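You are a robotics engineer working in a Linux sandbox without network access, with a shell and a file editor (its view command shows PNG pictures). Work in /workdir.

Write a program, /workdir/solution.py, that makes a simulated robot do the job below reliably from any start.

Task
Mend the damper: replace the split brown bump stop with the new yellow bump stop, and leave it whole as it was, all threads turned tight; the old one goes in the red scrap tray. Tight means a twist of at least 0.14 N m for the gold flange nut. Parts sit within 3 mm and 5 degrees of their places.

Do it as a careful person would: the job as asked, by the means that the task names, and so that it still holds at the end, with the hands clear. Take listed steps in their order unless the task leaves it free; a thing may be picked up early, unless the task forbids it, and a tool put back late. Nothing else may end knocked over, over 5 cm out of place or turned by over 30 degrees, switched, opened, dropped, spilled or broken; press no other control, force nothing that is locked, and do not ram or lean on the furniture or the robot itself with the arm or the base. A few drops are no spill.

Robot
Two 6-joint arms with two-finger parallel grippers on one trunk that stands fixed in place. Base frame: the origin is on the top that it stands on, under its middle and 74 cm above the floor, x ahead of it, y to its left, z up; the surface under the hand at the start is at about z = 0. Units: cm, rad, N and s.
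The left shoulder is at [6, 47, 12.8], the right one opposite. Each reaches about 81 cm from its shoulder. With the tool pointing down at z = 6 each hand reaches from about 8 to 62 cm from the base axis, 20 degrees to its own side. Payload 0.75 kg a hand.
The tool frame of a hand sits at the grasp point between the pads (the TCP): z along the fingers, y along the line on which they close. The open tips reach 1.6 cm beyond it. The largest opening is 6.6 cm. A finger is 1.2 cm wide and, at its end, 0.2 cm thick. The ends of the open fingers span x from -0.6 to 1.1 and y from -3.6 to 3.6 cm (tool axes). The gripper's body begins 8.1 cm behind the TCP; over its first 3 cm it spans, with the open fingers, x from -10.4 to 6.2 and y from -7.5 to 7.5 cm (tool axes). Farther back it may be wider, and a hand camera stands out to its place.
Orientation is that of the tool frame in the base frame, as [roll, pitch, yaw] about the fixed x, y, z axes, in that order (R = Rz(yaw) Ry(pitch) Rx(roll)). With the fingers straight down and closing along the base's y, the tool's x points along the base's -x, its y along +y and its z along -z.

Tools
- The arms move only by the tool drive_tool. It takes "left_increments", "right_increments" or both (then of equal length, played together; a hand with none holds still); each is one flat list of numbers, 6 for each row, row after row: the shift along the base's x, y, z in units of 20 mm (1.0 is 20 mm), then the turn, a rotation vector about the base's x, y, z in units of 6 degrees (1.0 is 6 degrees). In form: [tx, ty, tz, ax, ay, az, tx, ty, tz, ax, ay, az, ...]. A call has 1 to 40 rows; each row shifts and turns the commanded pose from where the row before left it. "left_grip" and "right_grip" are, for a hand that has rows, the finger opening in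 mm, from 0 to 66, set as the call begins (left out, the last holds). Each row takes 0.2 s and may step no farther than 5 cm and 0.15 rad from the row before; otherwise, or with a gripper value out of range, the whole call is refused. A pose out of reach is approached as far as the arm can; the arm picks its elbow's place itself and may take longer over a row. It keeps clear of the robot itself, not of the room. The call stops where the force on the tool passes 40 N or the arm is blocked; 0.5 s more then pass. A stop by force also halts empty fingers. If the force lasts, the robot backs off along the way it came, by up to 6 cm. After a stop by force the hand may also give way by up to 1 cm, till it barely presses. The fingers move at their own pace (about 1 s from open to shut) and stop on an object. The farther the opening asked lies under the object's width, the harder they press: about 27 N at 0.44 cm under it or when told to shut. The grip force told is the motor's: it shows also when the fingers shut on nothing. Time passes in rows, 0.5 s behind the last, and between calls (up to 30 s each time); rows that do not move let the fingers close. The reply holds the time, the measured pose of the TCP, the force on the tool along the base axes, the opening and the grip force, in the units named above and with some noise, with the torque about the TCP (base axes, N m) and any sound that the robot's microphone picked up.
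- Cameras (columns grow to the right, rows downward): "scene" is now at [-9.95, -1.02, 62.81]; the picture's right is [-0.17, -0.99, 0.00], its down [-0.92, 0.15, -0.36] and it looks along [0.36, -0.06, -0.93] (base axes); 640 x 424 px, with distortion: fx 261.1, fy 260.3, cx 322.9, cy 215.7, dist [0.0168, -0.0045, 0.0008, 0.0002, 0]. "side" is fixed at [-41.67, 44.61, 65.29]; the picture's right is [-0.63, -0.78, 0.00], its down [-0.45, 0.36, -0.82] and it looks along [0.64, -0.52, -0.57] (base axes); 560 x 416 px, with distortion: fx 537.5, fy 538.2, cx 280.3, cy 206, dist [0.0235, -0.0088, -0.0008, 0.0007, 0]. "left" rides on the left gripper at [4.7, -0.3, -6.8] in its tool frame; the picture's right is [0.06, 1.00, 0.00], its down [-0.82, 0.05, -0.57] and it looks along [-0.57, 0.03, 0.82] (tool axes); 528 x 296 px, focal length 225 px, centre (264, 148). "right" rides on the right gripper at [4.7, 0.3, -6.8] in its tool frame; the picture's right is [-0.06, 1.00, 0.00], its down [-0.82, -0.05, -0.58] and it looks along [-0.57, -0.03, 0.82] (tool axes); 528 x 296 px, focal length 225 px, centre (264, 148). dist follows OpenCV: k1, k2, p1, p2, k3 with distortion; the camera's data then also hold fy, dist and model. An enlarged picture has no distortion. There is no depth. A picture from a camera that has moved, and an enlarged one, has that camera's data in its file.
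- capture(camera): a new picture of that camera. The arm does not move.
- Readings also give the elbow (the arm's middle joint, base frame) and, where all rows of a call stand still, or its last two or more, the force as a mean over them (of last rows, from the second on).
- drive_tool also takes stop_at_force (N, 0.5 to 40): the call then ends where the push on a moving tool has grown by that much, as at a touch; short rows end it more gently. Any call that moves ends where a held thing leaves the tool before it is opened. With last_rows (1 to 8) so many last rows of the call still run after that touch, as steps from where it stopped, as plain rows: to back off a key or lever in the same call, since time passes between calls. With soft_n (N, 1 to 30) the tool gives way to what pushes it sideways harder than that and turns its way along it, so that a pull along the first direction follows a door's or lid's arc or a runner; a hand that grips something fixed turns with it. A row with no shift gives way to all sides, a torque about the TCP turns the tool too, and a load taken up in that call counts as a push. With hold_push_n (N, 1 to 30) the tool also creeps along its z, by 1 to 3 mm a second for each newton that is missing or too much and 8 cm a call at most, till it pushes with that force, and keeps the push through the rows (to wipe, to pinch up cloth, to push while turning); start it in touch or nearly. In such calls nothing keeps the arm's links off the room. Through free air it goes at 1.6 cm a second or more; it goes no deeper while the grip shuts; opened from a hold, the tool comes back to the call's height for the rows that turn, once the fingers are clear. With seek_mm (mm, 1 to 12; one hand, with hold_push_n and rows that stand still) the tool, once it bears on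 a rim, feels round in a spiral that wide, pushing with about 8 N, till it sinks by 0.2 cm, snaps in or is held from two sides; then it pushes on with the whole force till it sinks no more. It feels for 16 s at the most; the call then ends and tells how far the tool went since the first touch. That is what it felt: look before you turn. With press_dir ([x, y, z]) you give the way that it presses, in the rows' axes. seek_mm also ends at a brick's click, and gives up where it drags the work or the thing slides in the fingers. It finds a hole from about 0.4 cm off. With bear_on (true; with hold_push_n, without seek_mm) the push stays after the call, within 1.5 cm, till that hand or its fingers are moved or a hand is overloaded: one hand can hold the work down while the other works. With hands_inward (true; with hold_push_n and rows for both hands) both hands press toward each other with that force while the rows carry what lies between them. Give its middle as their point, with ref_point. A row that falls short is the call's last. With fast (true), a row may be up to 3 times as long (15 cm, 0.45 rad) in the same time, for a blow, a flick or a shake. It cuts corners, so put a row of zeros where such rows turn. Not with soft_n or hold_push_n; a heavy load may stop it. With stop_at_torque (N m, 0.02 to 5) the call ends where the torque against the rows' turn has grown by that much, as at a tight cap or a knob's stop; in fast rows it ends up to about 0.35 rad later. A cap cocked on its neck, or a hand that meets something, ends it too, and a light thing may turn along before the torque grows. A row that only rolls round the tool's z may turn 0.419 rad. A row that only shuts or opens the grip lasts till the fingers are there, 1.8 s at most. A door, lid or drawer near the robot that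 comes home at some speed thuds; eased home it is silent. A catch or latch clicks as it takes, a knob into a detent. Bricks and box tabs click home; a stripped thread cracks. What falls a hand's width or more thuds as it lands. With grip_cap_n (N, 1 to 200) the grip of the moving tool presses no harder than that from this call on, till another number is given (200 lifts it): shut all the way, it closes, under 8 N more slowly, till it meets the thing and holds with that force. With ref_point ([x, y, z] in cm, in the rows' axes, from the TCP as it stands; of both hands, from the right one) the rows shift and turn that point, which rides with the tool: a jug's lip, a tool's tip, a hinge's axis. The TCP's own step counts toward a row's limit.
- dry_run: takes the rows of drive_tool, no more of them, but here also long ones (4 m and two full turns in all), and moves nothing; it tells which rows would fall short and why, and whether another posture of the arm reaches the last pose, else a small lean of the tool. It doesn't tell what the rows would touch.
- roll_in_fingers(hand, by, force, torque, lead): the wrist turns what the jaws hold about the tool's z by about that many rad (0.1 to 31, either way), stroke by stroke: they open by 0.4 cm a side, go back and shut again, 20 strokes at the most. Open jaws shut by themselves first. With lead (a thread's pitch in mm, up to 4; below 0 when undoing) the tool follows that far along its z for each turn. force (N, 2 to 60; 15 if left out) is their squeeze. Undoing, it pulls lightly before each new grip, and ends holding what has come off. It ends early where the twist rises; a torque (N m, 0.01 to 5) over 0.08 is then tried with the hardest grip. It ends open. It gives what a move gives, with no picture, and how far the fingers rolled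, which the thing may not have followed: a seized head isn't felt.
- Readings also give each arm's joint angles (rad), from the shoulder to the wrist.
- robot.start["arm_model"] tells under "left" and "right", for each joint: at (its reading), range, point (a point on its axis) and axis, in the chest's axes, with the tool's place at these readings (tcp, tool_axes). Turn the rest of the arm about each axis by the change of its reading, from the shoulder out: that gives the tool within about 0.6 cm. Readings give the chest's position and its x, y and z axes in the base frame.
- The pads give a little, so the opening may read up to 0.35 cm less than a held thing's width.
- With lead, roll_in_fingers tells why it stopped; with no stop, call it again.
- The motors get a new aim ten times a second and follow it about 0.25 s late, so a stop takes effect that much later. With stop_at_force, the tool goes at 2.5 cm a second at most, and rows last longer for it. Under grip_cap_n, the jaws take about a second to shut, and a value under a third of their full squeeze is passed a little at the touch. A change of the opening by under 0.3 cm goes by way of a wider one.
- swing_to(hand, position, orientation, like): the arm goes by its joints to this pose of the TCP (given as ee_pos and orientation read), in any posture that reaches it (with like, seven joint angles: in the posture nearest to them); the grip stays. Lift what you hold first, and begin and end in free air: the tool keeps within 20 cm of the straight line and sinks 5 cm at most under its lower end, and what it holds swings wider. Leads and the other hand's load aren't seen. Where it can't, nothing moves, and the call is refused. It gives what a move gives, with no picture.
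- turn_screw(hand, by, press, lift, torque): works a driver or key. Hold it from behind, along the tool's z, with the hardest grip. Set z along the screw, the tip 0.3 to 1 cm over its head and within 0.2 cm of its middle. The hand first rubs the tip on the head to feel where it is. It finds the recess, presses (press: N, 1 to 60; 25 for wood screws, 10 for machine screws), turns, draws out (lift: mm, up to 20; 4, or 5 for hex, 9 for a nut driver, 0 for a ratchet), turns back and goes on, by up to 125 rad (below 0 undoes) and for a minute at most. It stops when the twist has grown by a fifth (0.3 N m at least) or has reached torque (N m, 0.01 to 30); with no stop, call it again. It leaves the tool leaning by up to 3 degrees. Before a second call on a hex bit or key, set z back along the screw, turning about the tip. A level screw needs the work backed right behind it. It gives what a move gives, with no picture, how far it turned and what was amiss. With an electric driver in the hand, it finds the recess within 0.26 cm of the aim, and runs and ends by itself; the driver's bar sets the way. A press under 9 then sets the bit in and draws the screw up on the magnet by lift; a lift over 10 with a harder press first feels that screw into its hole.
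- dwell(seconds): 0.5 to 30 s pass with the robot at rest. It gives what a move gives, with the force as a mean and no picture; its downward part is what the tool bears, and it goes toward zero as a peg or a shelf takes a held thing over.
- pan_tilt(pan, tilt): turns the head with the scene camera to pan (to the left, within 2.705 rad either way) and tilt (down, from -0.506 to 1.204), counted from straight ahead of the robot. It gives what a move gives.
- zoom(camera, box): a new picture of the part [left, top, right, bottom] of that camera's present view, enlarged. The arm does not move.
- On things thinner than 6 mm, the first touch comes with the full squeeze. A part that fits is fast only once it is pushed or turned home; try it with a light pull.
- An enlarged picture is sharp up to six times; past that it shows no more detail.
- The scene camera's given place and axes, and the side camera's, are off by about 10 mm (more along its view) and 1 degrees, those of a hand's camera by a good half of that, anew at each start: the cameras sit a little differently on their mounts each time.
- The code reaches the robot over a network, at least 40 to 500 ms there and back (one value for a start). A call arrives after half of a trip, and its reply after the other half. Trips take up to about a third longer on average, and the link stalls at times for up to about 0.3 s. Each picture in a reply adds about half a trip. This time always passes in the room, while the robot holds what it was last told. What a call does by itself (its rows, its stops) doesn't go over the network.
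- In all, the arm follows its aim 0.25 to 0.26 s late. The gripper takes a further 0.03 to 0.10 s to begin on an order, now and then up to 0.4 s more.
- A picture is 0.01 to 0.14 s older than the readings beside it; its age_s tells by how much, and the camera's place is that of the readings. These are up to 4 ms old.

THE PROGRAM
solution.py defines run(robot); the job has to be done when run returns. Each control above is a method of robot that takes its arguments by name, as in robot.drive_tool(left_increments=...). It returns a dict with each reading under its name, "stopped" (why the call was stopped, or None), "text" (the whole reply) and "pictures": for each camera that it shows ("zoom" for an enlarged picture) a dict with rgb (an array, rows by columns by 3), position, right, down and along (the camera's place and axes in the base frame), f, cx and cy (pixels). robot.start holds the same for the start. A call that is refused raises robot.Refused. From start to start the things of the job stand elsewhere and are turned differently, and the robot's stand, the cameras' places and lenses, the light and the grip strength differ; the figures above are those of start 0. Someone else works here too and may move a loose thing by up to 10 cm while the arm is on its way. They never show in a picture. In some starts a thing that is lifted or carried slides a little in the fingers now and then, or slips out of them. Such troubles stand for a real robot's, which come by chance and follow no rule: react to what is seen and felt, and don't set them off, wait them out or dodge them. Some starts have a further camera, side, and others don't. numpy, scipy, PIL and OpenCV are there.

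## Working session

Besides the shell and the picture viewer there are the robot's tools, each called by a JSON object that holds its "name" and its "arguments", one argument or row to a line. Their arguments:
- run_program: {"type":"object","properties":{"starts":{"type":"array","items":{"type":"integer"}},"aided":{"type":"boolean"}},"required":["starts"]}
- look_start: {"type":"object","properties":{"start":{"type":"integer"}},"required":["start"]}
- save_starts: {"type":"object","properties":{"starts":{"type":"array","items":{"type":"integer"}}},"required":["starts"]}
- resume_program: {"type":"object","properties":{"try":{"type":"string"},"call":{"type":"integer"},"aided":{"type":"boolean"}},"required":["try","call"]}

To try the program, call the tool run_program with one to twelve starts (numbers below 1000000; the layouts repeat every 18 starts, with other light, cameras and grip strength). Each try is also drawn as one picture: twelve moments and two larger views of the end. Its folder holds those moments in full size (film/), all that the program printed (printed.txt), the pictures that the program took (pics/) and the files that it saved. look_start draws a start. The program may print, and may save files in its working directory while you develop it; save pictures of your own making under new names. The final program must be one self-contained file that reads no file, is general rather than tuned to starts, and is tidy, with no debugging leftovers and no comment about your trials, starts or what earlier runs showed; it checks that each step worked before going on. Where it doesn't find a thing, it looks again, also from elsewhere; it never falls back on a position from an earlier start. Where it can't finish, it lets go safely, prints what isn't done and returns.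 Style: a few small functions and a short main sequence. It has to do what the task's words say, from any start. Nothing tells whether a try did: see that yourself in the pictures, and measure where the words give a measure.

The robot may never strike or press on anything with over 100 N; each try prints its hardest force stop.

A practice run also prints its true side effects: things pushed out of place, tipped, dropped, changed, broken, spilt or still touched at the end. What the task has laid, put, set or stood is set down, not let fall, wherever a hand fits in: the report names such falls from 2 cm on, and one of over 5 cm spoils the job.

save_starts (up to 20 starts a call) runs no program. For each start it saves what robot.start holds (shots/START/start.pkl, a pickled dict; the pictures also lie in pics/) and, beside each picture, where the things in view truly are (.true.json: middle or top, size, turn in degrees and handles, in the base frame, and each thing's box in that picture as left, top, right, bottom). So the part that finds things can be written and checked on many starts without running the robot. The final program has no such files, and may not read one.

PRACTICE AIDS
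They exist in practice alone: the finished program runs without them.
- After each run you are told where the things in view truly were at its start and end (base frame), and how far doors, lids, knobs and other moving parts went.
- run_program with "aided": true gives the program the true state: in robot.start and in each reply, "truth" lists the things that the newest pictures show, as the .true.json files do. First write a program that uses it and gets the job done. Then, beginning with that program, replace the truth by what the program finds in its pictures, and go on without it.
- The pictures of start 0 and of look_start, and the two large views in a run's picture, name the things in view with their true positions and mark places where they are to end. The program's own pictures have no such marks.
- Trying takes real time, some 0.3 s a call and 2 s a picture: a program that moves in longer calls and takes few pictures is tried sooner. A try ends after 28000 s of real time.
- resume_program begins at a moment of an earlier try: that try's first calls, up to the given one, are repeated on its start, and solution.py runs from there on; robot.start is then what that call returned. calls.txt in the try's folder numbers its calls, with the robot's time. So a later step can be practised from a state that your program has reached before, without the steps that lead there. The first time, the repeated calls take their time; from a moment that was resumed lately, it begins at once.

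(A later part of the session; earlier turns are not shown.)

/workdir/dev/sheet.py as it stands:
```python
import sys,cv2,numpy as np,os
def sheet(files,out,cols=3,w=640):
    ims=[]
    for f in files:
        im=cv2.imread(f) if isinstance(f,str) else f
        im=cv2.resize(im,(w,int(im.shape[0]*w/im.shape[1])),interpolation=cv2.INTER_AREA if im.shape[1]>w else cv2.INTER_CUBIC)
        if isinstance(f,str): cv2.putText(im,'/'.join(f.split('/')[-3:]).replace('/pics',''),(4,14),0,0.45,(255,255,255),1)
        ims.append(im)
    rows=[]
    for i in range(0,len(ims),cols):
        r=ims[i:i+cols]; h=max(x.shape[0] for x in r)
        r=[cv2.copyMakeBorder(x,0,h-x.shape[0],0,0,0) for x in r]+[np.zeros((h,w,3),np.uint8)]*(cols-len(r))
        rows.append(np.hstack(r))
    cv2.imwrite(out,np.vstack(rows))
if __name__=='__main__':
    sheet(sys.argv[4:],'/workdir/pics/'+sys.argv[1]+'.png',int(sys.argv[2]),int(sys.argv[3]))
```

```bash
cd /workdir; grep -v '   fit' runs/021_start4/trace.txt | cut -c1-230
```

```text
[0 0s] > look_around yellow stop
[7 10s] > find_damper 
[16 25s]    find_tray  [19.12 12.5   0.  ] h180 s0
[18 25s]    find yellow stop [  0.14 -14.03  -0.15] h-0 s1 {'yellow': ([0.1, -13.2, 2.8], -63.0, 0), 'mount': ([18.0, -10.0, 9.2], -90.0, 0), 'nut': ([18.0, -10.0, 10.9], -90.0, 0), 'brown': ([18.0, -10.0, 4.6], -90.0, 0)}
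[18 25s] > lay_aside nut
[18 25s] > unscrew 
[18 25s] > over_nut 
[26 38s]    inspect right nut 10.45 0.0
[34 50s]    inspect right nut 10.42 0.6
[35 53s]    grip_nut  10.42 1 open 1.6 33.2 q7 2.32 ([18.0, -10.0, 10.9], -90.0, 0)
[36 57s]    stroke  -0.004 [ 0.1 -0.5 -0.1] open 1.6
[42 67s]    inspect right nut 10.54 -61.7
[43 70s]    grip_nut  10.54 -62 open 1.6 33.0 q7 2.33 ([18.0, -10.0, 11.1], -151.0, 0)
[44 74s]    stroke  -0.006 [ 0.2  0.1 -0.3] open 1.6
[48 81s]    inspect right nut 10.68 -122.0
[49 84s]    grip_nut  10.68 -122 open 1.6 32.7 q7 2.36 ([18.0, -10.0, 11.2], 147.0, 0)
[50 88s]    stroke  -0.026 [-1.4 -3.5  0. ] open 1.6
[54 95s]    inspect right nut 10.8 178.5
[55 99s]    grip_nut  10.8 179 open 1.6 32.7 q7 2.34 ([18.0, -10.0, 11.3], 89.0, 0)
[56 102s]    stroke  -0.025 [-2.  -2.8  0.3] open 1.6
[59 108s]    inspect right nut 10.93 117.8
[60 112s]    grip_nut  10.93 118 open 1.6 32.5 q7 2.35 ([18.0, -10.0, 11.4], 29.0, 0)
[61 116s]    stroke  -0.035 [-1.3 -3.8  0.5] open 1.6
[65 123s]    inspect right nut 11.06 58.0
[66 126s]    grip_nut  11.06 58 open 1.6 32.9 q7 2.35 ([18.0, -10.0, 11.6], -32.0, 0)
[67 130s]    stroke  -0.024 [-1.3 -3.2 -0.1] open 1.6
[71 137s]    inspect right nut 11.18 -2.4
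[72 140s]    grip_nut  11.18 -2 open 1.6 33.1 q7 2.36 ([18.0, -10.0, 11.7], -92.0, 0)
[73 144s]    stroke  -0.014 [-0.4 -1.6 -0.6] open 1.6
[74 147s]    press  0.02 z 13.26 [ 0.5  0.3 -7.3]
[80 157s]    inspect right nut 11.29 -61.6
[81 160s]    grip_nut  11.29 -62 open 1.6 33.4 q7 2.35 ([18.0, -10.0, 11.8], -151.0, 0)
[82 164s]    stroke  -0.019 [-0.4 -0.9 -0.4] open 1.6
[83 167s]    press  1.76 z 15.29 [ 0.4  1.  -2.9]
[84 169s]    close_on nut  1.6 32.5 [ 0.05 -0.03 -2.1   0.   -0.11  0.  ]
[85 169s]    free_spot right [ 10.25 -24.25  -0.15]
[85 169s] > set_down right 
[85 169s]    choose_rest right  [ 10.25 -24.25  -0.15] h-135 s1 tool [  10.31  -24.19    1.95   -0.74   -1.58 -134.99]
[88 174s]    check_load  True [ 0.36 -0.04 -2.45 -0.1  -0.31 -0.2 ]
[88 174s]    choose_rest right  [ 10.25 -24.25  -0.15] h-135 s1 tool [  10.53  -23.97    2.3    -0.46   -1.6  -134.79]
[90 177s]    check_load  True [ 0.4  -0.11 -2.48 -0.2  -0.53 -0.12]
[91 181s]    press  1.58 z 3.62 [0.1 0.7 2.3] [  -7.63  -13.24    0.83   -0.4     0.14 -133.36]
[92 184s]    press  1.5 z 2.12 [0.3 0.7 1.2] [  -7.62  -13.17   -0.67   -0.33    0.16 -133.25]
[93 187s]    press  0.2 z 1.92 [-0.2  1.2  6. ] [  -7.62  -13.13   -0.87   -0.39    0.3  -133.25]
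[94 190s]    press  0.0 z 1.92 [0.3 0.9 7.4] [  -7.62  -13.13   -0.87   -0.39    0.3  -133.25]
[97 194s]    survey right nut   [ 10.44 -24.    -0.15] h43 s2 {'yellow': ([0.1, -13.2, 2.8], -63.0, 0), 'mount': ([18.0, -10.0, 9.2], -90.0, 0), 'nut': ([10.3, -23.1, 0.6], 137.0, 0), 'brown': ([18.0, -10.0, 4.6], -90.0, 0)}
[97 194s] > lay_aside mount
[97 194s] > take_off right mount
[97 194s]    choose_grasp right mount  [ 18.26 -10.75  10.52   0.07   2.64 178.55] 3
[108 215s]    close_on mount  4.75 32.5 [ -0.03   0.08  -2.41   0.51  -0.31 179.98]
[110 218s]    free_spot right [ 22.   -30.5   -0.21]
[110 218s] > set_down right 
[110 218s]    choose_rest right  [ 22.   -30.5   -0.21] h-0 s2 tool [  22.01  -30.36    2.2    -1.15   -2.04 -179.96]
[115 227s]    check_load  True [  -0.03    0.01   -2.43    0.88   -0.02 -178.92]
[115 227s]    choose_rest right  [ 22.   -30.5   -0.21] h-0 s2 tool [ 21.97 -30.42   2.22  -0.27   2.36 178.92]
[117 230s]    check_load  True [   0.      0.07   -2.5     0.99   -0.25 -178.9 ]
[118 234s]    press  1.5 z 3.95 [ 0.1  0.3 -0.1] [  4.72 -19.56   1.15  -0.06  -0.59   1.6 ]
[119 237s]    press  1.48 z 2.47 [0.1 0.  3.7] [  4.75 -19.46  -0.33   0.05  -0.6    1.6 ]
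[120 240s]    press  0.06 z 2.41 [ 0.4 -1.3  5.3] [  4.79 -19.47  -0.39   0.17  -0.71   1.6 ]
[123 244s]    survey right mount   [ 22.03 -30.48  -0.21] h1 s1 {'yellow': ([0.1, -13.2, 2.8], -63.0, 0), 'mount': ([22.4, -29.9, 1.2], -88.0, 0), 'nut': ([10.3, -23.1, 0.6], 137.0, 0), 'brown': ([18.0, -10.0, 4.6], -90.0, 0)}
[123 244s] > scrap brown stop
[123 244s] > take_off left brown stop
[126 253s]    choose_grasp left brown stop  [ 18.2  -10.8    6.49  -8.08 -18.9  -45.82] 24
[142 279s]    close_on brown stop  4.34 32.8 [-1.49 -0.   -4.36  7.71 18.91 44.57]
[143 285s]    choose_rest left  [19.12 12.5   0.47] h45 s2 tool [ 18.97  12.63   5.08  -1.51 -20.71   0.24]
[146 290s]    tray_floor left [19.19 13.39  0.87] h0 s2
[146 290s] > set_down left 
[146 290s]    choose_rest left  [19.19 13.39  0.87] h60 s2 tool [ 19.05  13.5    5.48   1.   -20.36  15.11]
[149 294s]    check_load  True [-1.53  0.01 -4.29  7.82 18.5  44.54]
[149 294s]    choose_rest left  [19.19 13.39  0.87] h60 s2 tool [ 19.13  13.52   5.42   0.71 -20.07  15.15]
[151 297s]    check_load  True [-1.53 -0.04 -4.4   7.8  18.54 44.54]
[152 301s]    press  2.25 z 6.39 [-1.2 -0.2  2.2] [ 1.63 23.77  2.   -0.71  0.4  59.82]
[153 304s]    press  1.22 z 5.17 [ 0.3 -0.2  6.9] [ 1.67 23.74  0.78 -0.79  0.3  59.74]
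[154 307s]    press  0.0 z 5.17 [-0.9  0.5  6. ] [ 1.68 23.74  0.78 -0.79  0.3  59.74]
[157 312s]    survey left brown stop   [19.43 12.92  0.47] h-0 s1 {'yellow': ([0.1, -13.2, 2.8], -63.0, 0), 'mount': ([22.4, -29.9, 1.2], -88.0, 0), 'nut': ([10.3, -23.1, 0.6], 137.0, 0), 'brown': ([19.6, 13.7, 3.2], -30.0, 0)}
[160 318s]    find_tray  [19.27 12.5   0.  ] h179 s0
[160 318s] > refit yellow stop
[160 318s] > fetch right yellow stop
[160 318s]    choose_grasp right yellow stop  [  0.17 -13.94   4.55   0.67   4.44 -45.02] 10
[160 318s]    choose_grasp left yellow stop  [   0.26  -13.87    4.51  -46.15  -13.71 -143.95] 1175
[160 318s] > lift right yellow stop
[161 321s]    choose_grasp right yellow stop  [  0.17 -13.94   4.55   0.67   4.44 -45.02] 10
[166 330s]    survey right yellow stop   [  0.69 -14.28  -0.21] h0 s2 {'yellow': ([0.1, -13.2, 2.8], -63.0, 0), 'mount': ([22.4, -29.9, 1.2], -88.0, 0), 'nut': ([10.3, -23.1, 0.6], 137.0, 0), 'brown': ([19.6, 13.7, 3.2], -30.0, 0)
[166 330s]    choose_grasp right yellow stop  [  0.72 -14.16   4.49  -1.58  -0.25 -44.99] 4
[176 345s]    close_on yellow stop  4.37 32.8 [-0.03 -0.01 -4.7  -0.14  0.23 45.4 ]
[176 345s] > put_on right yellow stop
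[179 350s]    check_load  True [ 0.   -0.01 -4.64  0.27 -0.49 45.4 ]
[188 362s]    check_load  True [-0.   -0.01 -4.68  0.33 -0.3  45.4 ]
[196 371s]    check_load  True [-0.02 -0.01 -4.67  0.16 -0.44 45.4 ]
[198 375s]    press     2.28 z 14.18 [-0.1  0.   1.2] [ 0.03  0.18  9.83 -0.06 -0.18 44.86]
[200 379s]    press     2.3 z 11.88 [ 0.5 -0.5  1.9] [ 0.02  0.07  7.53 -0.06 -0.16 44.9 ]
[202 382s]    press     2.25 z 9.63 [0.1 1.2 1.8] [-0.03  0.02  5.25 -0.03  0.34 44.94]
[204 385s]    press     1.41 z 8.22 [-0.5  0.5  2.2] [-0.03  0.05  3.85 -0.05 -0.15 44.9 ]
[206 389s]    press     0.64 z 7.58 [-0.7  0.2  5.9] [-0.02  0.06  3.14  0.33 -0.16 44.64]
[208 392s]    press     0.79 z 6.79 [-1.3 -0.4  4.9] [-0.03  0.05  2.35  0.13  0.1  44.84]
[210 396s]    press     0.39 z 6.4 [-1.7 -1.6  8.1] [-0.04 -0.01  1.97 -0.2  -0.13 44.98]
[212 399s]    press     0.0 z 6.4 [-2.  -3.9  6.9] [-0.07 -0.    1.98  0.06  0.18 44.83]
[217 408s]    inspect right yellow stop 1.84 44.8
[217 408s] > refit mount
[217 408s] > fetch right mount
[217 408s]    choose_grasp right mount  [ 22.06 -30.42   2.39  -1.16   0.55   0.55] 8
[217 408s]    choose_grasp left mount  [ 21.41 -30.43   2.16  -0.92 -39.45   0.93] 7414
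[217 408s] > lift right mount
[218 411s]    choose_grasp right mount  [ 22.06 -30.42   2.39  -1.16   0.55   0.55] 8
[221 416s]    survey right mount   [ 22.35 -30.47  -0.21] h1 s1 {'yellow': ([18.0, -10.0, 4.6], -19.0, 0), 'mount': ([22.4, -29.9, 1.2], -88.0, 0), 'nut': ([10.3, -23.1, 0.6], 137.0, 0), 'brown': ([19.6, 13.7, 3.2], -30.0, 0)}
[221 416s]    choose_grasp right mount  [ 22.37 -30.43   2.39  -1.06   0.55   0.56] 7
[233 432s]    close_on mount  4.75 32.5 [-0.08 -0.11 -2.62  0.09  0.05  0.27]
[233 432s] > put_on right mount
[236 438s]    check_load  True [-0.    0.02 -2.6   0.04  0.05  0.27]
[240 442s]    check_load  True [-0.03 -0.01 -2.66  0.07  0.04  0.33]
[242 446s]    press     0.6 z 13.83 [ 0.7 -0.7  0.6] [-0.09  0.08 11.51  0.4  -0.08  0.1 ]
[244 450s]    press     1.69 z 12.14 [ 0.1 -1.5 -1.3] [ 0.03 -0.05  9.8  -0.49 -0.2   0.12]
[246 453s]    press     1.66 z 10.48 [-1.8 -4.6 14.7] [ 0.07 -0.02  8.12  0.1  -0.12 -0.16]
[248 457s]    press     0.0 z 10.48 [-0.9 -6.7  7.4] [ 0.05 -0.07  8.08  0.1  -0.07 -0.11]
[253 464s]    inspect right mount 7.94 -0.2
[253 464s] > screw_on nut
[253 464s] > refit nut
[253 464s] > fetch right nut
[253 464s]    choose_grasp right nut  [ 10.45 -23.94   1.9   -1.63  -0.09 -16.93] 15
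[253 464s]    choose_grasp left nut  [ 10.29 -23.25   1.66 -24.89 -30.48 -73.98] 2089
[253 464s] > lift right nut
[254 467s]    choose_grasp right nut  [ 10.45 -23.94   1.9   -1.63  -0.09 -16.93] 15
[257 472s]    survey right nut   [ 10.71 -24.01  -0.21] h46 s2 {'yellow': ([18.0, -10.0, 4.6], -19.0, 0), 'mount': ([18.0, -10.0, 9.2], -90.0, 0), 'nut': ([10.3, -23.1, 0.6], 137.0, 0), 'brown': ([19.6, 13.7, 3.2], -30.0, 0)}
[257 472s]    choose_grasp right nut  [  10.73  -23.95    1.84   -1.36   -1.58 -134.34] 15
[268 491s]    close_on nut  1.61 33.2 [ -0.07  -0.12  -2.12  -0.38   0.51 179.98]
[268 491s] > put_on right nut
[272 499s]    check_load  True [  -0.4     0.01   -1.93    0.67   -0.62 -179.91]
[272 499s] TROUBLE in put_on right nut the nut has slid in the fingers
[272 499s] TROUBLE in refit nut the nut has slid in the fingers
[272 499s] TROUBLE in screw_on nut the nut has slid in the fingers
[272 499s] > draw_back 
[276 504s]    free_spot right [  5.   -19.75  -0.21]
[276 504s] > set_down right 
[276 504s]    choose_rest right  [  5.   -19.75  -0.21] h135 s2 tool [  5.29 -20.01   1.72  -1.03   0.05 -45.08]
[279 510s]    check_load  True [ -0.33  -0.07  -2.04  -0.81   0.68 179.9 ]
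[279 510s]    choose_rest right  [  5.   -19.75  -0.21] h135 s2 tool [  5.3  -19.9    1.83  -0.96   0.11 -44.9 ]
[281 512s]    check_load  True [ -0.27  -0.1   -2.12  -1.09   0.8  179.93]
[282 516s]    press  1.93 z 2.97 [-1.1  1.2  1.6] [-13.13  -9.04   0.79  -0.1    0.08 136.41]
[283 519s]    press  1.09 z 1.88 [ 0.   0.5 10.5] [-13.11  -8.94  -0.3   -0.06  -0.01 136.41]
[284 522s]    press  0.0 z 1.88 [-0.5  0.5  5.1] [-13.11  -8.94  -0.3   -0.06  -0.01 136.41]
[287 527s]    survey right nut   [  4.98 -19.72  -0.21] h15 s1 {'yellow': ([18.0, -10.0, 4.6], -19.0, 0), 'mount': ([18.0, -10.0, 9.2], -90.0, 0), 'nut': ([4.4, -18.8, 0.6], -133.0, 0), 'brown': ([19.6, 13.7, 3.2], -30.0, 0)}
[293 541s]    NOT TINTED yellow
[293 541s]    recheck right nut ['mount', 'yellow stop'] {'yellow': ([18.0, -10.0, 4.6], -19.0, 0), 'mount': ([18.0, -10.0, 9.2], -90.0, 0), 'nut': ([4.4, -18.8, 0.6], -133.0, 0), 'brown': ([19.6, 13.7, 3.2], -30.0, 0)}
[293 541s] > screw_on nut
[293 541s] > refit nut
[293 541s] > fetch right nut
[295 541s]    find nut [  4.41 -19.77  -0.21] h17 s1 {'yellow': ([18.0, -10.0, 4.6], -19.0, 0), 'mount': ([18.0, -10.0, 9.2], -90.0, 0), 'nut': ([4.4, -18.8, 0.6], -133.0, 0), 'brown': ([19.6, 13.7, 3.2], -30.0, 0)}
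[295 541s]    choose_grasp right nut  [  4.42 -19.72   1.84  -1.3    0.56  16.52] 3
[295 541s]    choose_grasp left nut  [  4.59 -19.03   1.6  -32.77 -25.79 -99.55] 1144
[295 541s] > lift right nut
[296 547s]    choose_grasp right nut  [  4.42 -19.72   1.84  -1.3    0.56  16.52] 3
[299 552s]    survey right nut   [  5.03 -19.65  -0.21] h16 s2 {'yellow': ([18.0, -10.0, 4.6], -19.0, 0), 'mount': ([18.0, -10.0, 9.2], -90.0, 0), 'nut': ([4.4, -18.8, 0.6], -133.0, 0), 'brown': ([19.6, 13.7, 3.2], -30.0, 0)}
[299 552s]    choose_grasp right nut  [  5.04 -19.59   1.84  -1.54   0.63  16.15] 4
[307 564s]    close_on nut  1.6 33.1 [ 0.05  0.09 -1.92 -0.02  0.02 -0.03]
[307 564s] > put_on right nut
[310 570s]    check_load  True [ 0.06  0.03 -1.86 -0.01  0.03 -0.27]
[320 583s]    check_load  True [ 0.25 -0.07 -1.92  0.07  0.31 -0.41]
[322 588s]    press     0.71 z 13.13 [-0.6 -0.1 10.4] [   0.01    0.42   11.35    1.94    1.69 -122.81]
[324 591s]    press     0.03 z 13.1 [-0.3 -0.4  8.6] [  -0.      0.05   11.31    0.96    0.52 -122.52]
[325 591s] > start_nut 
[326 596s]    stroke  -0.013 [-0.2 -0.6  7. ] open 1.6
[327 598s]    press  0.02 z 12.95 [ 1.6  3.8 -5.5] [  0.08  -0.03  11.14   0.14  -0.34 -93.09]
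[331 604s]    inspect right nut 11.29 -92.6
[331 604s] TROUBLE in refit nut the nut is not in its place
[331 604s] TROUBLE in screw_on nut the nut is not in its place
[331 604s] > draw_back 
[343 623s]    inspect right nut 11.19 -33.0
[343 623s]    recheck right nut ['nut', 'mount', 'yellow stop'] {'yellow': ([18.0, -10.0, 4.6], -19.0, 0), 'mount': ([18.0, -10.0, 9.2], -90.0, 0), 'nut': ([18.0, -10.0, 11.7], 117.0, 0), 'brown': ([19.6, 13.7, 3.2], -30.0, 0)}
[343 623s] > screw_on nut
[343 623s] > refit nut
[343 623s] > over_nut 
[351 634s]    inspect right nut 11.18 -33.1
[351 634s] > tighten 
[359 648s]    inspect right nut 11.27 -34.3
[362 651s]    inspect right nut 11.25 -34.5
[363 654s]    grip_nut  11.25 -34 open 1.61 33.2 q7 -2.32 ([18.0, -10.0, 11.7], 117.0, 0)
[364 663s]    stroke  0.066 [-0.3 -3.5  0.1] open 1.6
[370 673s]    inspect right nut 11.16 26.2
[371 676s]    grip_nut  11.16 26 open 1.61 32.3 q7 -2.32 ([18.0, -10.0, 11.6], 177.0, 0)
[372 687s]    stroke  0.041 [-0.3  0.8  0.2] open 1.61
[376 694s]    inspect right nut 11.0 84.3
[377 697s]    grip_nut  11.0 84 open 1.6 33.2 q7 -2.33 ([18.0, -10.0, 11.5], -64.0, 0)
[378 707s]    stroke  0.045 [ 0.5 -2.2 -0.2] open 1.6
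[386 719s]    inspect right nut 10.88 144.8
[387 722s]    grip_nut  10.88 145 open 1.61 32.7 q7 -2.28 ([18.0, -10.0, 11.4], -7.0, 0)
[388 732s]    stroke  0.024 [ 2.2 -0.4  0.7] open 1.61
[396 744s]    inspect right nut 10.75 -150.5
[397 747s]    grip_nut  10.75 -151 open 1.61 33.4 q7 -2.34 ([18.0, -10.0, 11.2], 57.0, 0)
[398 756s]    stroke  0.04 [ 0.3 -2.2  0.2] open 1.61
[403 764s]    inspect right nut 10.63 -89.6
[404 768s]    grip_nut  10.63 -90 open 1.6 33.6 q7 -2.37 ([18.0, -10.0, 11.1], 119.0, 0)
[405 776s]    stroke  0.03 [-1.8 -6.7  0.5] open 1.6
[411 786s]    inspect right nut 10.47 -31.9
[412 790s]    grip_nut  10.47 -32 open 1.61 33.1 q7 -2.36 ([18.0, -10.0, 11.0], 178.0, 0)
[413 794s] STOP stopped in row 13 (right hand): the torque grew by the amount asked; the commanded pose is now the measured on [26.76, 23.69, 26.55] [18.21, -10.33, 12.25]
[413 794s]    stroke  -0.088 [-0.6 -1.4  1.6] open 1.61
[414 796s]    step -0.73 0.101 1.61
[415 798s]    step -0.7 0.091 1.61
[416 800s]    step -0.66 0.06 1.61
[417 802s]    step -0.62 0.111 1.61
[418 804s]    step -0.59 0.168 1.61
[419 806s]    step -0.55 0.229 1.61
[420 809s]    step -0.5 0.201 1.61
[421 811s]    step -0.48 0.287 1.62
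[423 814s] > over_nut 
[433 826s]    inspect right nut 10.42 -136.9
[434 826s]    inspect right mount 7.3 -1.0
[434 826s] > draw_back 
```

```bash
cd /workdir && cut -c1-200 runs/021_start11/trace.txt
```

```text
[0 0s] > look_around yellow stop
[3 3s]    fit1 <lamb 1.00 [ 0.51 -0.25  0.22 -0.11  0.06 -0.07]
[6 9s]    fit2 <lamb 1.00 [-0.31  0.45  0.1   0.07 -0.23  0.04]
[7 9s] > find_damper 
[9 9s]    fit3 <lamb 0.95 [ 2.34  0.35 -0.97  0.9  -0.42  0.59]
[11 15s]    fit4 <lamb 0.96 [-0.08 -0.72  0.44  1.55  2.08 -0.63]
[11 15s]    fit5 <lamb 0.96 [-0.06  0.04 -0.02  0.31  0.44  0.16]
[14 19s]    fit6 <lamb 0.97 [ 0.06  0.04  0.12  0.13 -0.2  -0.11]
[14 19s]    fit7 <lamb 0.97 [ 0.    0.   -0.    0.01 -0.01 -0.01]
[16 23s]    find_tray  [23.62 23.62  0.  ] h180 s0
[18 23s]    fit8 stop_ 0.91 [ 31.07 -10.93  -1.08] h-0 s1
[18 23s]    fit9 stop_ 0.43 [ 31.3  -10.91  -3.04] h-13 s80
[18 23s]    fit10 stop_ 0.33 [24.82 -9.34 14.29] h180 s178
[18 23s]    find yellow stop [ 30.05 -10.66   0.54] h-0 s1 {'yellow': ([30.7, -11.2, 2.8], 124.0, 0), 'mount': ([23.0, 0.0, 9.2], -90.0, 0), 'nut': ([23.0, 0.0, 10.9], -90.0, 0), 'brown': ([23.0, 0.0,
[18 23s] > lay_aside nut
[18 23s] > unscrew 
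[18 23s] > over_nut 
[22 33s]    fit11 <lamb 0.97 [ 0.05 -0.04 -0.   -0.    0.03 -0.21]
[24 35s]    fit12 <lamb 0.96 [ 0.16 -0.1  -0.01 -0.02  0.07 -0.41]
[25 35s]    fit13 <lamb 0.95 [ 0.01  0.   -0.01  0.05 -0.04  0.06]
[25 35s]    fit14 nut_s 0.96 [-0.08  0.    0.27  0.01  0.    0.07]
[25 35s]    inspect right nut 10.44 0.1
[29 41s]    fit15 <lamb 0.98 [ 0.06 -0.14  0.01 -0.4   0.02 -0.44]
[29 41s]    fit16 nut_s 0.94 [-0.02  0.08  0.12 -0.    0.01 -0.23]
[29 41s]    inspect right nut 10.4 -0.2
[30 44s]    grip_nut  10.4 0 open 1.6 33.1 q7 2.27 ([23.0, 0.0, 10.9], -90.0, 0)
[31 48s]    stroke  -0.038 [1.4 2.6 5.6] open 1.6
[36 56s]    fit17 <lamb 0.65 [-0.01 -0.07 -0.01 -0.15  0.01 -0.17]
[36 56s]    fit18 nut_s 0.95 [ 0.01  0.08  0.1  -0.08  0.08 -2.63]
[36 56s]    inspect right nut 10.49 -67.0
[37 59s]    grip_nut  10.49 -67 open 1.6 33.1 q7 2.35 ([23.0, 0.0, 11.1], -156.0, 0)
[38 62s]    stroke  0.007 [0.1 3.2 3.3] open 1.6
[42 69s]    fit19 <lamb 0.62 [ 0.   -0.07  0.   -0.4   0.2  -1.53]
[42 69s]    fit20 nut_s 0.91 [ 0.01  0.07  0.12  0.13 -0.04  2.35]
[42 69s]    inspect right nut 10.63 -124.1
[43 72s]    grip_nut  10.63 -124 open 1.6 32.6 q7 2.39 ([23.0, 0.0, 11.2], 143.0, 0)
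[44 76s]    stroke  -0.021 [-0.6 -0.9  0.3] open 1.6
[48 83s]    fit21 <lamb 0.64 [-0.02 -0.01 -0.04 -0.09 -0.12  0.99]
[48 83s]    fit22 nut_s 0.77 [ 0.01  0.08  0.14 -0.05  0.06 -2.14]
[48 83s]    inspect right nut 10.76 176.6
[49 86s]    grip_nut  10.76 177 open 1.6 33.0 q7 2.33 ([23.0, 0.0, 11.3], 85.0, 0)
[50 90s]    stroke  -0.034 [-0.6 -1.8  0.8] open 1.6
[53 96s]    fit23 <lamb 0.59 [ 0.   -0.01  0.01 -0.    0.01  0.48]
[53 96s] TROUBLE in inspect right nut the right hand does not see the damper
[53 96s] TROUBLE in grip_nut  the right hand does not see the damper
[53 96s] TROUBLE in unscrew  the right hand does not see the damper
[53 96s] TROUBLE in lay_aside nut the right hand does not see the damper
[53 96s] > draw_back 
[62 114s]    fit24 nut_s 0.91 [-0.22  0.13  0.85  0.02  0.33 -2.85]
[63 114s]    fit25 <lamb 0.54 [-0.1   0.31  0.03  1.02 -0.38  0.55]
[63 114s] TROUBLE in recheck right nut the right hand does not see the damper
[63 114s] > draw_back 
[72 132s]    fit26 nut_s 0.96 [-0.21  0.15  0.86  0.09  0.28 -2.81]
[73 132s]    fit27 <lamb 0.55 [-0.14  0.33  0.06  1.06 -0.1   0.99]
[73 132s] TROUBLE in recheck right nut the right hand does not see the damper
[73 132s] > draw_back 
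[81 148s]    fit28 nut_s 0.91 [-0.26  0.14  0.91 -0.06  0.41 -3.51]
[82 148s]    fit29 <lamb 0.54 [-0.13  0.32  0.05  1.02 -0.31  0.78]
[82 148s] TROUBLE in recheck right nut the right hand does not see the damper
[82 148s] > draw_back 
[91 166s]    fit30 nut_s 0.93 [-0.21  0.15  0.9   0.08  0.3  -2.73]
[92 166s]    fit31 <lamb 0.53 [-0.15  0.34  0.1   1.06 -0.08  0.82]
[92 166s] TROUBLE in recheck right nut the right hand does not see the damper
[92 166s] > draw_back 
[101 183s]    fit32 nut_s 0.93 [-0.23  0.15  0.86  0.16  0.33 -2.55]
[102 183s]    fit33 <lamb 0.55 [-0.17  0.34  0.04  1.1   0.01  1.17]
[102 183s] TROUBLE in recheck right nut the right hand does not see the damper
[102 183s] > draw_back 
```

```bash
cd /workdir && python3 dev/sheet.py a 3 528 runs/021_start11/fit_0{13,15,16,17,18,19}.jpg; sed -n 24,40p runs/021_start11/calls.txt; ls runs/021_start11 runs/021_start11/film | grep -v fit_; grep -h 'stroke' runs/020_start*/trace.txt | awk '{print}' | head -0; for s in 0 1 2 3 4 5 6 7 8 9 10 11; do grep -m1 stroke runs/020_start$s/trace.txt; done
```

```text
24 35.3 s zoom
25 36.0 s zoom
26 38.3 s drive_tool
27 39.8 s drive_tool
28 41.3 s drive_tool
29 41.6 s zoom
30 44.4 s drive_tool
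31 48.0 s drive_tool
32 50.1 s drive_tool
33 53.8 s drive_tool
34 54.8 s drive_tool
35 55.9 s drive_tool
36 56.3 s zoom
37 58.8 s drive_tool
38 62.5 s drive_tool
39 64.6 s drive_tool
40 68.3 s drive_tool
runs/021_start11:
calls.txt
film
film.png
pics
printed.txt
solution.py
trace.txt

runs/021_start11/film:
00_0s.png
01_18s.png
02_28s.png
03_44s.png
04_62s.png
05_76s.png
06_96s.png
07_109s.png
08_127s.png
09_151s.png
10_170s.png
11_194s.png
[35 37s]    stroke  -0.035 [  0.4  -0.8 -13.2] open 1.62
[31 34s]    stroke  0.01 [-3.  -7.3  5. ] open 1.61
[29 34s]    stroke  -0.067 [ 0.1 -1.4  7.4] open 1.61
[27 32s]    stroke  -0.006 [ 1.1 -2.1  8.4] open 1.6
[34 48s]    stroke  -0.005 [-0.1  0.6 -0.1] open 1.6
[24 29s]    stroke  -0.048 [-0.6 -0.8  2. ] open 1.58
[28 41s]    stroke  -0.054 [  0.7   0.  -11.5] open 1.59
[31 45s]    stroke  -0.018 [ 0.5 -3.9 -0.9] open 1.6
[36 43s]    stroke  -0.01 [ 0.4 -2.   0.1] open 1.62
[31 36s]    stroke  -0.038 [-0.9 -3.1 -1.1] open 1.58
[33 37s]    stroke  -0.036 [-1.3 -3.6  0.5] open 1.6
[33 45s]    stroke  -0.088 [-1.6 -1.7 -0.1] open 1.6
```

View /workdir/pics/a.png

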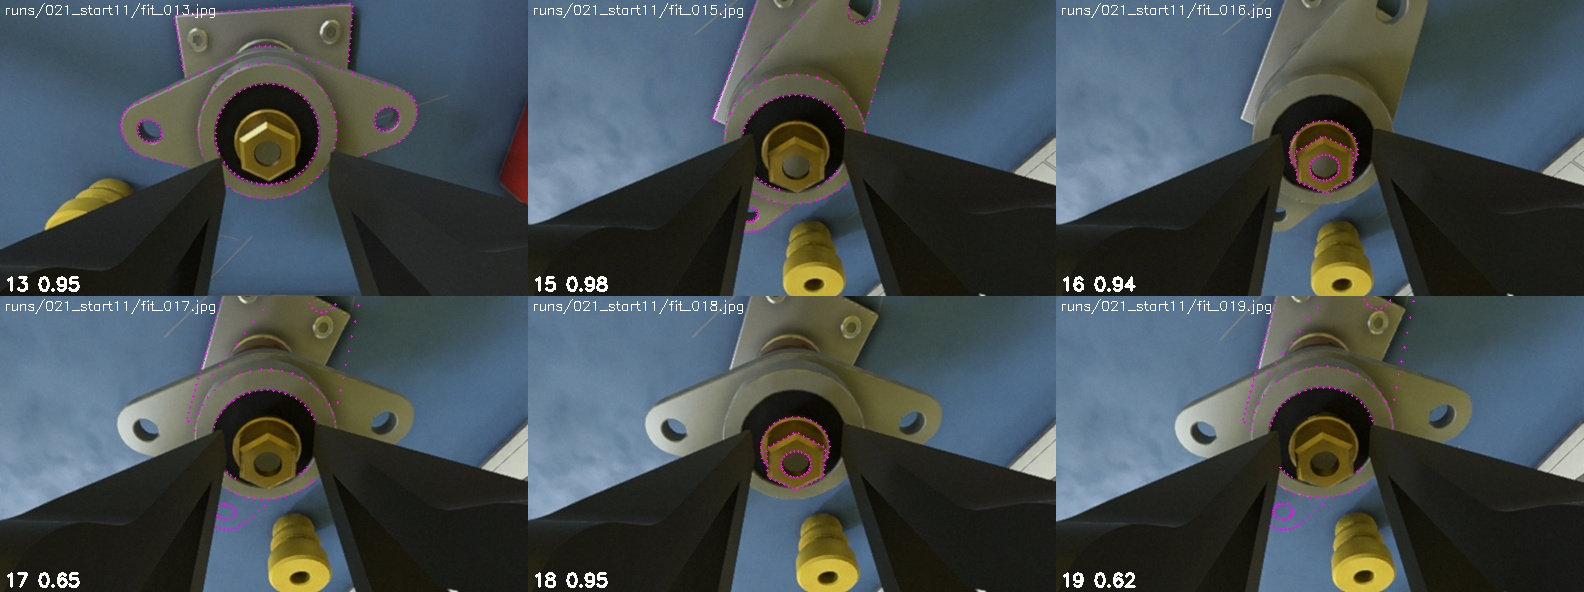

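```bash
cd /workdir && grep -v '   fit' runs/021_start7/trace.txt | sed -n '30,260p' | sed "s/{'.*}//" | cut -c1-170
```

```text
[91 161s]    stroke  -0.056 [ 0.7 -1.1 -1.5] open 1.6
[92 164s]    press  0.05 z 13.66 [ -0.1  -2.1 -10.4]
[99 175s]    inspect right nut 11.32 -55.1
[100 178s]    grip_nut  11.32 -55 open 1.6 30.8 q7 2.33 ([18.0, -5.0, 11.8], -147.0, 0)
[101 182s]    stroke  -0.05 [-0.9 -1.1  2. ] open 1.6
[102 185s]    press  1.9 z 15.32 [-0.3 -0.6 -2.2]
[103 187s]    close_on nut  1.6 31.0 [ 0.05 -0.   -2.13  0.06 -0.11  0.01]
[104 187s]    free_spot right [ 15.75 -20.5    0.07]
[104 187s] > set_down right 
[104 187s]    choose_rest right  [ 15.75 -20.5    0.07] h-135 s3 tool [  15.69  -20.52    2.2     3.55    0.44 -134.94]
[107 192s]    check_load  True [ 0.31 -0.14 -2.43 -0.04 -0.36 -0.39]
[107 192s]    choose_rest right  [ 15.75 -20.5    0.07] h-135 s3 tool [  15.95  -20.45    2.52    3.88    0.43 -134.54]
[109 195s]    check_load  True [ 0.28 -0.11 -2.42 -0.11 -0.55 -0.75]
[110 198s]    press  2.07 z 3.43 [0.2 1.1 1.1] [  -1.7   -16.08    1.18   -0.65    1.27 -131.54]
[111 201s]    press  1.36 z 2.07 [ 0.4 -1.2 12.1] [  -1.63  -16.04   -0.18   -0.11    0.78 -131.95]
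[112 204s]    press  0.0 z 2.07 [0.5 1.3 3.2] [  -1.63  -16.06   -0.18   -0.11    0.78 -132.01]
[115 208s]    survey right nut   [ 16.22 -20.27   0.07] h45 s3 
[115 208s] > lay_aside mount
[115 208s] > take_off right mount
[115 208s]    choose_grasp right mount  [ 17.92  -4.63  10.69  -4.29  -0.98 176.48] 3
[127 229s]    close_on mount  4.75 31.0 [   0.03   -0.05   -2.47   -0.23   -0.34 -179.67]
[129 232s]    free_spot right [  5.   -20.     0.05]
[129 232s] > set_down right 
[129 232s]    choose_rest right  [  5.   -20.     0.05] h0 s2 tool [  4.97 -20.1    2.52  -2.34  -1.72 179.67]
[133 240s]    check_load  True [   0.06   -0.06   -2.49    0.24    0.29 -179.89]
[133 240s]    choose_rest right  [  5.   -20.     0.05] h0 s2 tool [  4.98 -20.13   2.54  -2.82  -2.35 179.87]
[135 243s]    check_load  True [   0.1    -0.08   -2.46    0.38    0.06 -179.77]
[136 246s]    press  1.9 z 3.6 [0.  0.7 0.5] [-11.91 -16.47   1.64  -0.18  -0.44   3.53]
[137 249s]    press  1.06 z 2.54 [0.6 1.6 5.7] [-11.94 -16.34   0.58   0.16  -0.43   3.65]
[138 252s]    press  0.0 z 2.54 [0.6 2.9 2.7] [-11.94 -16.34   0.58   0.16  -0.43   3.65]
[141 257s]    survey right mount   [  5.12 -19.77   0.05] h0 s2 
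[141 257s] > scrap brown stop
[141 257s] > take_off left brown stop
[144 266s]    choose_grasp left brown stop  [18.49 -4.25  6.5   0.    0.   -0.87] 0
[159 290s]    close_on brown stop  4.48 30.8 [ 0.02 -0.01 -4.64 -0.36  0.01  0.23]
[160 295s]    choose_rest left  [19.25 18.88 -0.12] h-0 s1 tool [19.31 18.85  4.51  0.49  1.03 -0.23]
[162 299s] TROUBLE in tray_floor left the tray is not where it should be
[162 299s] TROUBLE in scrap brown stop the tray is not where it should be
[162 299s] > draw_back 
[164 301s]    free_spot left [ 5.   17.25 -0.12]
[164 301s] > set_down left 
[164 301s]    choose_rest left  [ 5.   17.25 -0.12] h-0 s1 tool [ 5.06 17.22  4.51  0.49  1.03 -0.23]
[167 306s]    check_load  True [ 0.1  -0.04 -4.62 -0.02 -0.25  0.23]
[167 306s]    choose_rest left  [ 5.   17.25 -0.12] h-0 s1 tool [ 5.01 17.27  4.5   0.15  1.28 -0.23]
[169 309s]    check_load  True [ 0.1  -0.06 -4.58 -0.29 -0.36  0.23]
[170 313s]    press  2.07 z 5.45 [-0.5 -0.3  2.4] [-12.61  22.24   0.77  -0.25   0.15  -1.44]
[171 316s]    press  0.91 z 4.54 [-0.4 -2.   2.7] [-12.67  22.25  -0.14  -0.25   0.26  -1.38]
[172 319s]    press  0.0 z 4.54 [0.1 0.8 9.2] [-12.67  22.25  -0.14  -0.25   0.26  -1.38]
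[175 324s]    survey left brown stop   [ 4.72 17.19 -0.12] h0 s1 
[182 339s]    NOT TINTED brown
[182 339s]    NOT TINTED brown
[182 339s]    NOT TINTED brown
[182 339s]    NOT TINTED brown
[182 339s]    NOT TINTED brown
[182 339s]    NOT TINTED brown
[182 339s]    NOT TINTED brown
[182 339s]    recheck right brown stop [] 
[182 339s] > scrap brown stop
[183 339s]    find_tray  [19.25 18.88  0.  ] h180 s0
[185 339s]    find brown stop [ 5.55 16.81  0.05] h0 s2 
[185 339s] > fetch left brown stop
[185 339s]    choose_grasp left brown stop  [ 5.44 16.7   4.75  1.44 -1.35  0.02] 0
[185 339s]    choose_grasp right brown stop  [  5.47  16.6    4.72  27.24 -23.27 102.55] 56
[185 339s] > lift left brown stop
[187 350s]    choose_grasp left brown stop  [ 5.44 16.7   4.75  1.44 -1.35  0.02] 0
[190 355s]    survey left brown stop   [ 4.6  17.24 -0.12] h0 s1 
[190 355s]    choose_grasp left brown stop  [ 4.7  17.24  4.57  0.1   1.2  -0.  ] 0
[200 369s]    close_on brown stop  4.48 30.7 [ 0.05 -0.1  -4.58 -0.11  0.01  0.09]
[200 369s]    choose_rest left  [19.25 18.88 -0.12] h-0 s1 tool [19.28 18.95  4.45  0.24  1.03 -0.09]
[203 374s]    tray_floor left [18.72 19.13  0.28] h-0 s1
[203 374s] > set_down left 
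[203 374s]    choose_rest left  [18.72 19.13  0.28] h-0 s1 tool [18.75 19.21  4.85  0.24  1.03 -0.09]
[205 376s]    check_load  True [ 0.06 -0.1  -4.69 -0.32 -0.53  0.09]
[205 376s]    choose_rest left  [18.72 19.13  0.28] h-0 s1 tool [18.78 19.19  4.97  0.45  1.57 -0.09]
[207 379s]    check_load  True [ 0.1  -0.05 -4.61 -0.49 -0.52  0.09]
[208 383s]    press  1.97 z 5.94 [ 0.4 -0.1  1.7] [ 1.17 23.99  1.38  0.07  0.55 -1.48]
[209 386s]    press  0.9 z 5.04 [0.1 0.4 2.7] [ 1.22 23.93  0.48 -0.11  0.33 -1.47]
[210 389s]    press  0.0 z 5.04 [ 0.6 -0.3  4. ] [ 1.19 23.94  0.48 -0.16  0.44 -1.47]
[213 394s]    survey left brown stop   [18.67 19.07 -0.12] h-0 s1 
[216 400s]    find_tray  [19.25 18.88  0.  ] h180 s0
[216 400s] > refit yellow stop
[216 400s] > fetch right yellow stop
[216 400s]    choose_grasp right yellow stop  [  9.29  -8.65   4.77   1.3   -1.67 -14.97] 12
[216 400s]    choose_grasp left yellow stop  [  9.29  -8.61   4.76  -5.59  -8.44 -89.92] 1051
[216 400s] > lift right yellow stop
[217 403s]    choose_grasp right yellow stop  [  9.29  -8.65   4.77   1.3   -1.67 -14.97] 12
[220 408s]    survey right yellow stop   [ 8.69 -8.84  0.05] h0 s2 
[220 408s]    choose_grasp right yellow stop  [  8.57  -8.95   4.75   1.51  -1.29 -14.98] 10
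[228 420s]    close_on yellow stop  4.48 30.8 [ 0.04 -0.01 -4.61  0.08 -0.05 14.97]
[228 420s] > put_on right yellow stop
[231 424s]    check_load  True [ 0.    0.05 -4.55  0.    0.06 14.97]
[235 429s]    check_load  True [-0.02  0.03 -4.62  0.07  0.01 14.97]
[244 439s]    check_load  True [-0.01 -0.07 -4.62 -0.29  0.06 14.97]
[250 446s]    check_load  True [ 0.02  0.01 -4.61 -0.07  0.06 14.97]
[256 452s]    check_load  True [-0.03  0.01 -4.61 -0.06  0.08 14.97]
[258 457s]    press     1.96 z 14.53 [0.1 2.7 1.4] [-0.14 -0.13 10.08  0.49  0.16 12.17]
[260 460s]    press     2.03 z 12.5 [-0.1  1.4  1.2] [-0.1  -0.08  8.06  0.67 -0.25 12.2 ]
[262 463s]    press     2.43 z 10.07 [0.2 0.4 2.1] [-0.12 -0.02  5.56  0.16 -0.08 12.2 ]
[264 467s]    press     2.43 z 7.64 [-0.4  0.9  2.7] [-0.14 -0.1   3.1  -0.19  0.23 12.25]
[266 470s]    press     1.1 z 6.54 [-1.1 -0.8 10.1] [-0.07 -0.01  1.92  0.3  -0.04 12.14]
[268 473s]    press     0.01 z 6.53 [-1.7 -3.8  7.1] [-0.03  0.01  1.93  0.08 -0.21 12.31]
[273 481s]    inspect right yellow stop 1.97 12.3
[273 481s] > refit mount
[273 481s] > fetch right mount
[273 481s]    choose_grasp right mount  [  5.06 -19.83   2.65   1.37  -1.34   0.1 ] 3
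[273 481s]    choose_grasp left mount  [  5.71 -19.82   2.43   1.28  38.66   0.57] 4867
[273 481s] > lift right mount
[274 484s]    choose_grasp right mount  [  5.06 -19.83   2.65   1.37  -1.34   0.1 ] 3
[277 489s]    survey right mount   [  5.75 -19.62   0.05] h-0 s2 
[277 489s]    choose_grasp right mount  [  5.67 -19.7    2.65   1.71  -1.65  -0.07] 3
[285 500s]    close_on mount  4.75 31.4 [ 0.01 -0.01 -2.55 -0.34  0.    0.02]
[285 500s] > put_on right mount
[288 506s]    check_load  True [-0.03  0.06 -2.51 -0.13  0.21  0.04]
[292 510s]    check_load  True [-0.05  0.01 -2.59 -0.31  0.2   0.12]
[299 518s]    check_load  True [-0.05  0.01 -2.48 -0.2   0.11  0.02]
[301 522s]    press     0.5 z 14.01 [0.  1.5 7.4] [-0.    0.16 11.65  1.26 -0.45 -0.2 ]
[303 525s]    press     1.24 z 12.77 [-0.3 -0.4  5.7] [-0.02 -0.04 10.43  0.5   0.19 -0.25]
[305 528s]    press     2.14 z 10.63 [-1.2 -1.5 13.1] [-0.09 -0.03  8.28  0.29 -0.03  0.05]
[307 532s]    press     0.0 z 10.63 [-0.2 -0.4  7. ] [ 0.04 -0.01  8.26  0.41  0.06  0.07]
[312 539s]    inspect right mount 7.93 -0.1
[312 539s] > screw_on nut
[312 539s] > refit nut
[312 539s] > fetch right nut
[312 539s]    choose_grasp right nut  [ 16.12 -20.32   2.12   1.81  -2.54 -15.5 ] 3
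[312 539s]    choose_grasp left nut  [ 15.95 -19.62   1.9  -20.1  -31.1  -74.  ] 1968
[312 539s] > lift right nut
[313 542s]    choose_grasp right nut  [ 16.12 -20.32   2.12   1.81  -2.54 -15.5 ] 3
[316 547s]    survey right nut   [ 16.78 -20.09   0.05] h46 s2 
[316 547s]    choose_grasp right nut  [ 16.73 -20.14   2.1    1.42  -1.41 -14.23] 1
[320 552s]    NOT TINTED yellow
[320 552s] TROUBLE in lift right nut the nut is not where it should be
[320 552s] TROUBLE in fetch right nut the nut is not where it should be
[320 552s] TROUBLE in refit nut the nut is not where it should be
[320 552s] TROUBLE in screw_on nut the nut is not where it should be
[320 552s] > draw_back 
[328 569s]    NOT TINTED yellow
[328 569s]    recheck right nut ['mount', 'yellow stop'] 
[328 569s] > screw_on nut
[328 569s] > refit nut
[328 569s] > fetch right nut
[330 569s]    find nut [ 14.45 -25.58   0.05] h51 s2 
[330 569s]    choose_grasp right nut  [ 14.4  -25.63   2.1    1.51  -1.4   -9.28] 10
[330 569s]    choose_grasp left nut  [ 14.12 -24.87   1.82 -22.1  -35.41 -67.07] 2485
[330 569s] > lift right nut
[331 575s]    choose_grasp right nut  [ 14.4  -25.63   2.1    1.51  -1.4   -9.28] 10
[334 579s]    survey right nut   [ 13.86 -27.17   0.05] h50 s2 
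[334 579s]    choose_grasp right nut  [ 13.8  -27.22   2.1    1.41  -1.54 -10.48] 12
[342 591s]    close_on nut  1.6 30.6 [ 0.05 -0.07 -1.99 -0.07 -0.05 59.9 ]
[342 591s] > put_on right nut
[345 597s]    check_load  True [-0.12  0.11 -1.84  0.02  0.01 60.24]
[352 607s]    check_load  True [ 0.27 -0.16 -2.22 -0.14 -0.32 56.09]
[352 607s] TROUBLE in put_on right nut the nut has slid in the fingers
[352 607s] TROUBLE in refit nut the nut has slid in the fingers
[352 607s] TROUBLE in screw_on nut the nut has slid in the fingers
[352 607s] > draw_back 
[356 612s]    free_spot right [  8.75 -16.75   0.05]
[356 612s] > set_down right 
[356 612s]    choose_rest right  [  8.75 -16.75   0.05] h-75 s2 tool [   8.98  -16.71    2.28    2.94    0.84 -131.04]
[359 617s]    check_load  True [ 0.29 -0.15 -2.39 -0.37 -0.53 59.39]
[359 617s]    choose_rest right  [  8.75 -16.75   0.05] h-75 s2 tool [   8.97  -16.72    2.45    3.32    0.96 -134.34]
[361 620s]    check_load  True [ 0.28 -0.13 -2.31 -0.53 -0.68 59.06]
[362 624s]    press  2.09 z 3.26 [0.1 1.8 2.2] [ -9.72 -12.66   1.57  -0.77   1.05 -74.53]
[363 627s]    press  1.17 z 2.09 [-0.1 -0.2  5.8] [ -9.74 -12.62   0.39  -0.38   1.2  -74.59]
[364 630s]    press  0.0 z 2.09 [-0.7  0.4  7.1] [ -9.74 -12.62   0.39  -0.38   1.2  -74.59]
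[367 635s]    survey right nut   [  9.11 -16.51   0.05] h43 s3 
[373 650s]    NOT TINTED yellow
[373 650s]    recheck right nut ['mount', 'yellow stop'] 
[373 650s] > screw_on nut
[373 650s] > refit nut
[373 650s] > fetch right nut
[375 650s]    find nut [ 10.48 -15.55   0.05] h48 s2 
[375 650s]    choose_grasp right nut  [ 10.43 -15.6    2.1    1.44  -1.32 -12.18] 8
[375 650s]    choose_grasp left nut  [ 10.27 -15.09   1.99 -13.73 -22.03 -71.42] 1563
[375 650s] > lift right nut
[376 656s]    choose_grasp right nut  [ 10.43 -15.6    2.1    1.44  -1.32 -12.18] 8
[379 660s]    survey right nut   [  9.69 -16.26   0.05] h45 s2 
[379 660s]    choose_grasp right nut  [  9.53 -16.28   2.1    0.81  -6.39 -14.74] 7
[387 671s]    close_on nut  1.6 31.2 [-0.12  0.03 -1.94  2.86  4.46 60.  ]
[389 673s]    free_spot right [ 43.75 -23.25   0.05]
[389 673s] > set_down right 
[389 673s]    choose_rest right  [ 43.75 -23.25   0.05] h45 s2 tool [ 43.64 -23.31   1.99   0.62  -6.45 -15.08]
[393 682s]    check_load  True [-0.16  0.01 -1.99  2.94  4.37 60.24]
[393 682s]    choose_rest right  [ 43.75 -23.25   0.05] h45 s2 tool [ 43.68 -23.29   2.05   0.52  -6.4  -15.32]
[395 685s]    check_load  True [-0.18  0.01 -1.97  2.97  4.43 59.73]
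[396 688s]    press  2.9 z 2.09 [-0.1  1.1  1.6] [ 25.31 -18.85  -0.6    0.25   0.67  45.27]
[397 692s]    press  0.01 z 2.08 [ 1.3 -0.4  5.6] [ 25.33 -18.84  -0.61   0.3    0.55  45.17]
[400 696s]    survey right nut   [ 44.08 -23.37   0.05] h46 s2 
[400 696s]    choose_grasp right nut  [ 44.03 -23.4    2.1    1.05  -1.34 -14.33] 17
[400 696s]    choose_grasp left nut  [ 43.82 -22.62   1.82 -24.28 -34.81 -71.74] 4366
[400 696s] > lift right nut
[401 700s]    choose_grasp right nut  [ 44.03 -23.4    2.1    1.05  -1.34 -14.33] 17
[403 702s]    survey right nut   [ 44.24 -23.5    0.05] h46 s2 
[403 702s]    choose_grasp right nut  [ 44.19 -23.54   2.1    1.16  -1.45 -14.42] 16
[412 714s]    close_on nut  1.6 31.1 [-0.02  0.04 -2.02  0.29 -0.03 60.25]
[412 714s] > put_on right nut
[417 723s]    check_load  True [-0.16  0.07 -1.96  0.22 -0.15 60.45]
[427 737s]    check_load  True [ 0.2  -0.13 -2.35  0.08 -0.5  56.2 ]
[429 741s]    press     1.02 z 13.45 [ 0.3 -0.6 10.7] [  0.11   0.3   10.99   1.64   0.53 -57.89]
[431 744s]    press     0.06 z 13.39 [-1.4 -2.6  8.4] [  0.    -0.02  10.95   0.49   0.29 -57.48]
[432 744s] > start_nut 
[433 749s]    stroke  -0.004 [-0.2  1.7 -1.8] open 1.6
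[434 751s]    press  0.0 z 13.23 [ 0.6  3.4 -5.5] [  0.05  -0.12  10.82   0.23  -0.14 -33.83]
[437 755s]    inspect right nut 11.16 -28.6
[437 755s] > over_nut 
[446 766s]    inspect right nut 11.22 -30.2
[446 766s] > tighten 
[455 780s]    inspect right nut 11.23 -33.0
[462 788s]    inspect right nut 11.21 -31.0
[463 791s]    grip_nut  11.21 -31 open 1.6 30.8 q7 -2.29 ([18.0, -5.0, 11.7], -62.0, 0)
[464 801s]    stroke  0.021 [ 0.7 -2.3  0.1] open 1.6
[472 813s]    inspect right nut 11.09 38.7
[474 815s]    inspect right nut 11.08 43.1
[476 817s]    inspect right nut 11.1 43.9
[477 820s]    grip_nut  11.1 44 open 1.6 30.8 q7 -2.57 ([18.0, -5.0, 11.6], 13.0, 0)
[478 832s]    stroke  0.046 [ 1.7  0.1 -9.1] open 1.6
[483 841s]    inspect right nut 10.94 88.7
[484 844s]    grip_nut  10.94 89 open 1.62 30.7 q7 -2.35 ([18.0, -5.0, 11.5], 60.0, 0)
[485 855s]    stroke  0.04 [ 1.1 -5.5  0.2] open 1.62
[491 864s]    inspect right nut 10.8 156.0
[496 870s]    inspect right nut 10.8 158.2
[497 873s]    grip_nut  10.8 158 open 1.6 30.7 q7 -2.44 ([18.0, -5.0, 11.3], 126.0, 0)
[498 886s]    stroke  0.006 [ 0.8  0.  -5.6] open 1.6
[503 894s]    inspect right nut 10.63 -151.8
[506 897s]    inspect right nut 10.68 -152.6
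[507 900s]    grip_nut  10.68 -153 open 1.6 31.0 q7 -2.3 ([18.0, -5.0, 11.2], 177.0, 0)
[508 910s]    stroke  0.018 [-0.4 -2.9 -0.6] open 1.6
[512 917s]    inspect right nut 10.51 -87.5
[520 927s]    inspect right nut 10.49 -86.2
[521 930s]    grip_nut  10.49 -86 open 1.6 30.7 q7 -2.38 ([18.0, -5.0, 11.1], -117.0, 0)
[522 944s]    stroke  -0.012 [ 0.  -2.1  0.2] open 1.6
[526 950s]    inspect right nut 10.37 -26.0
```

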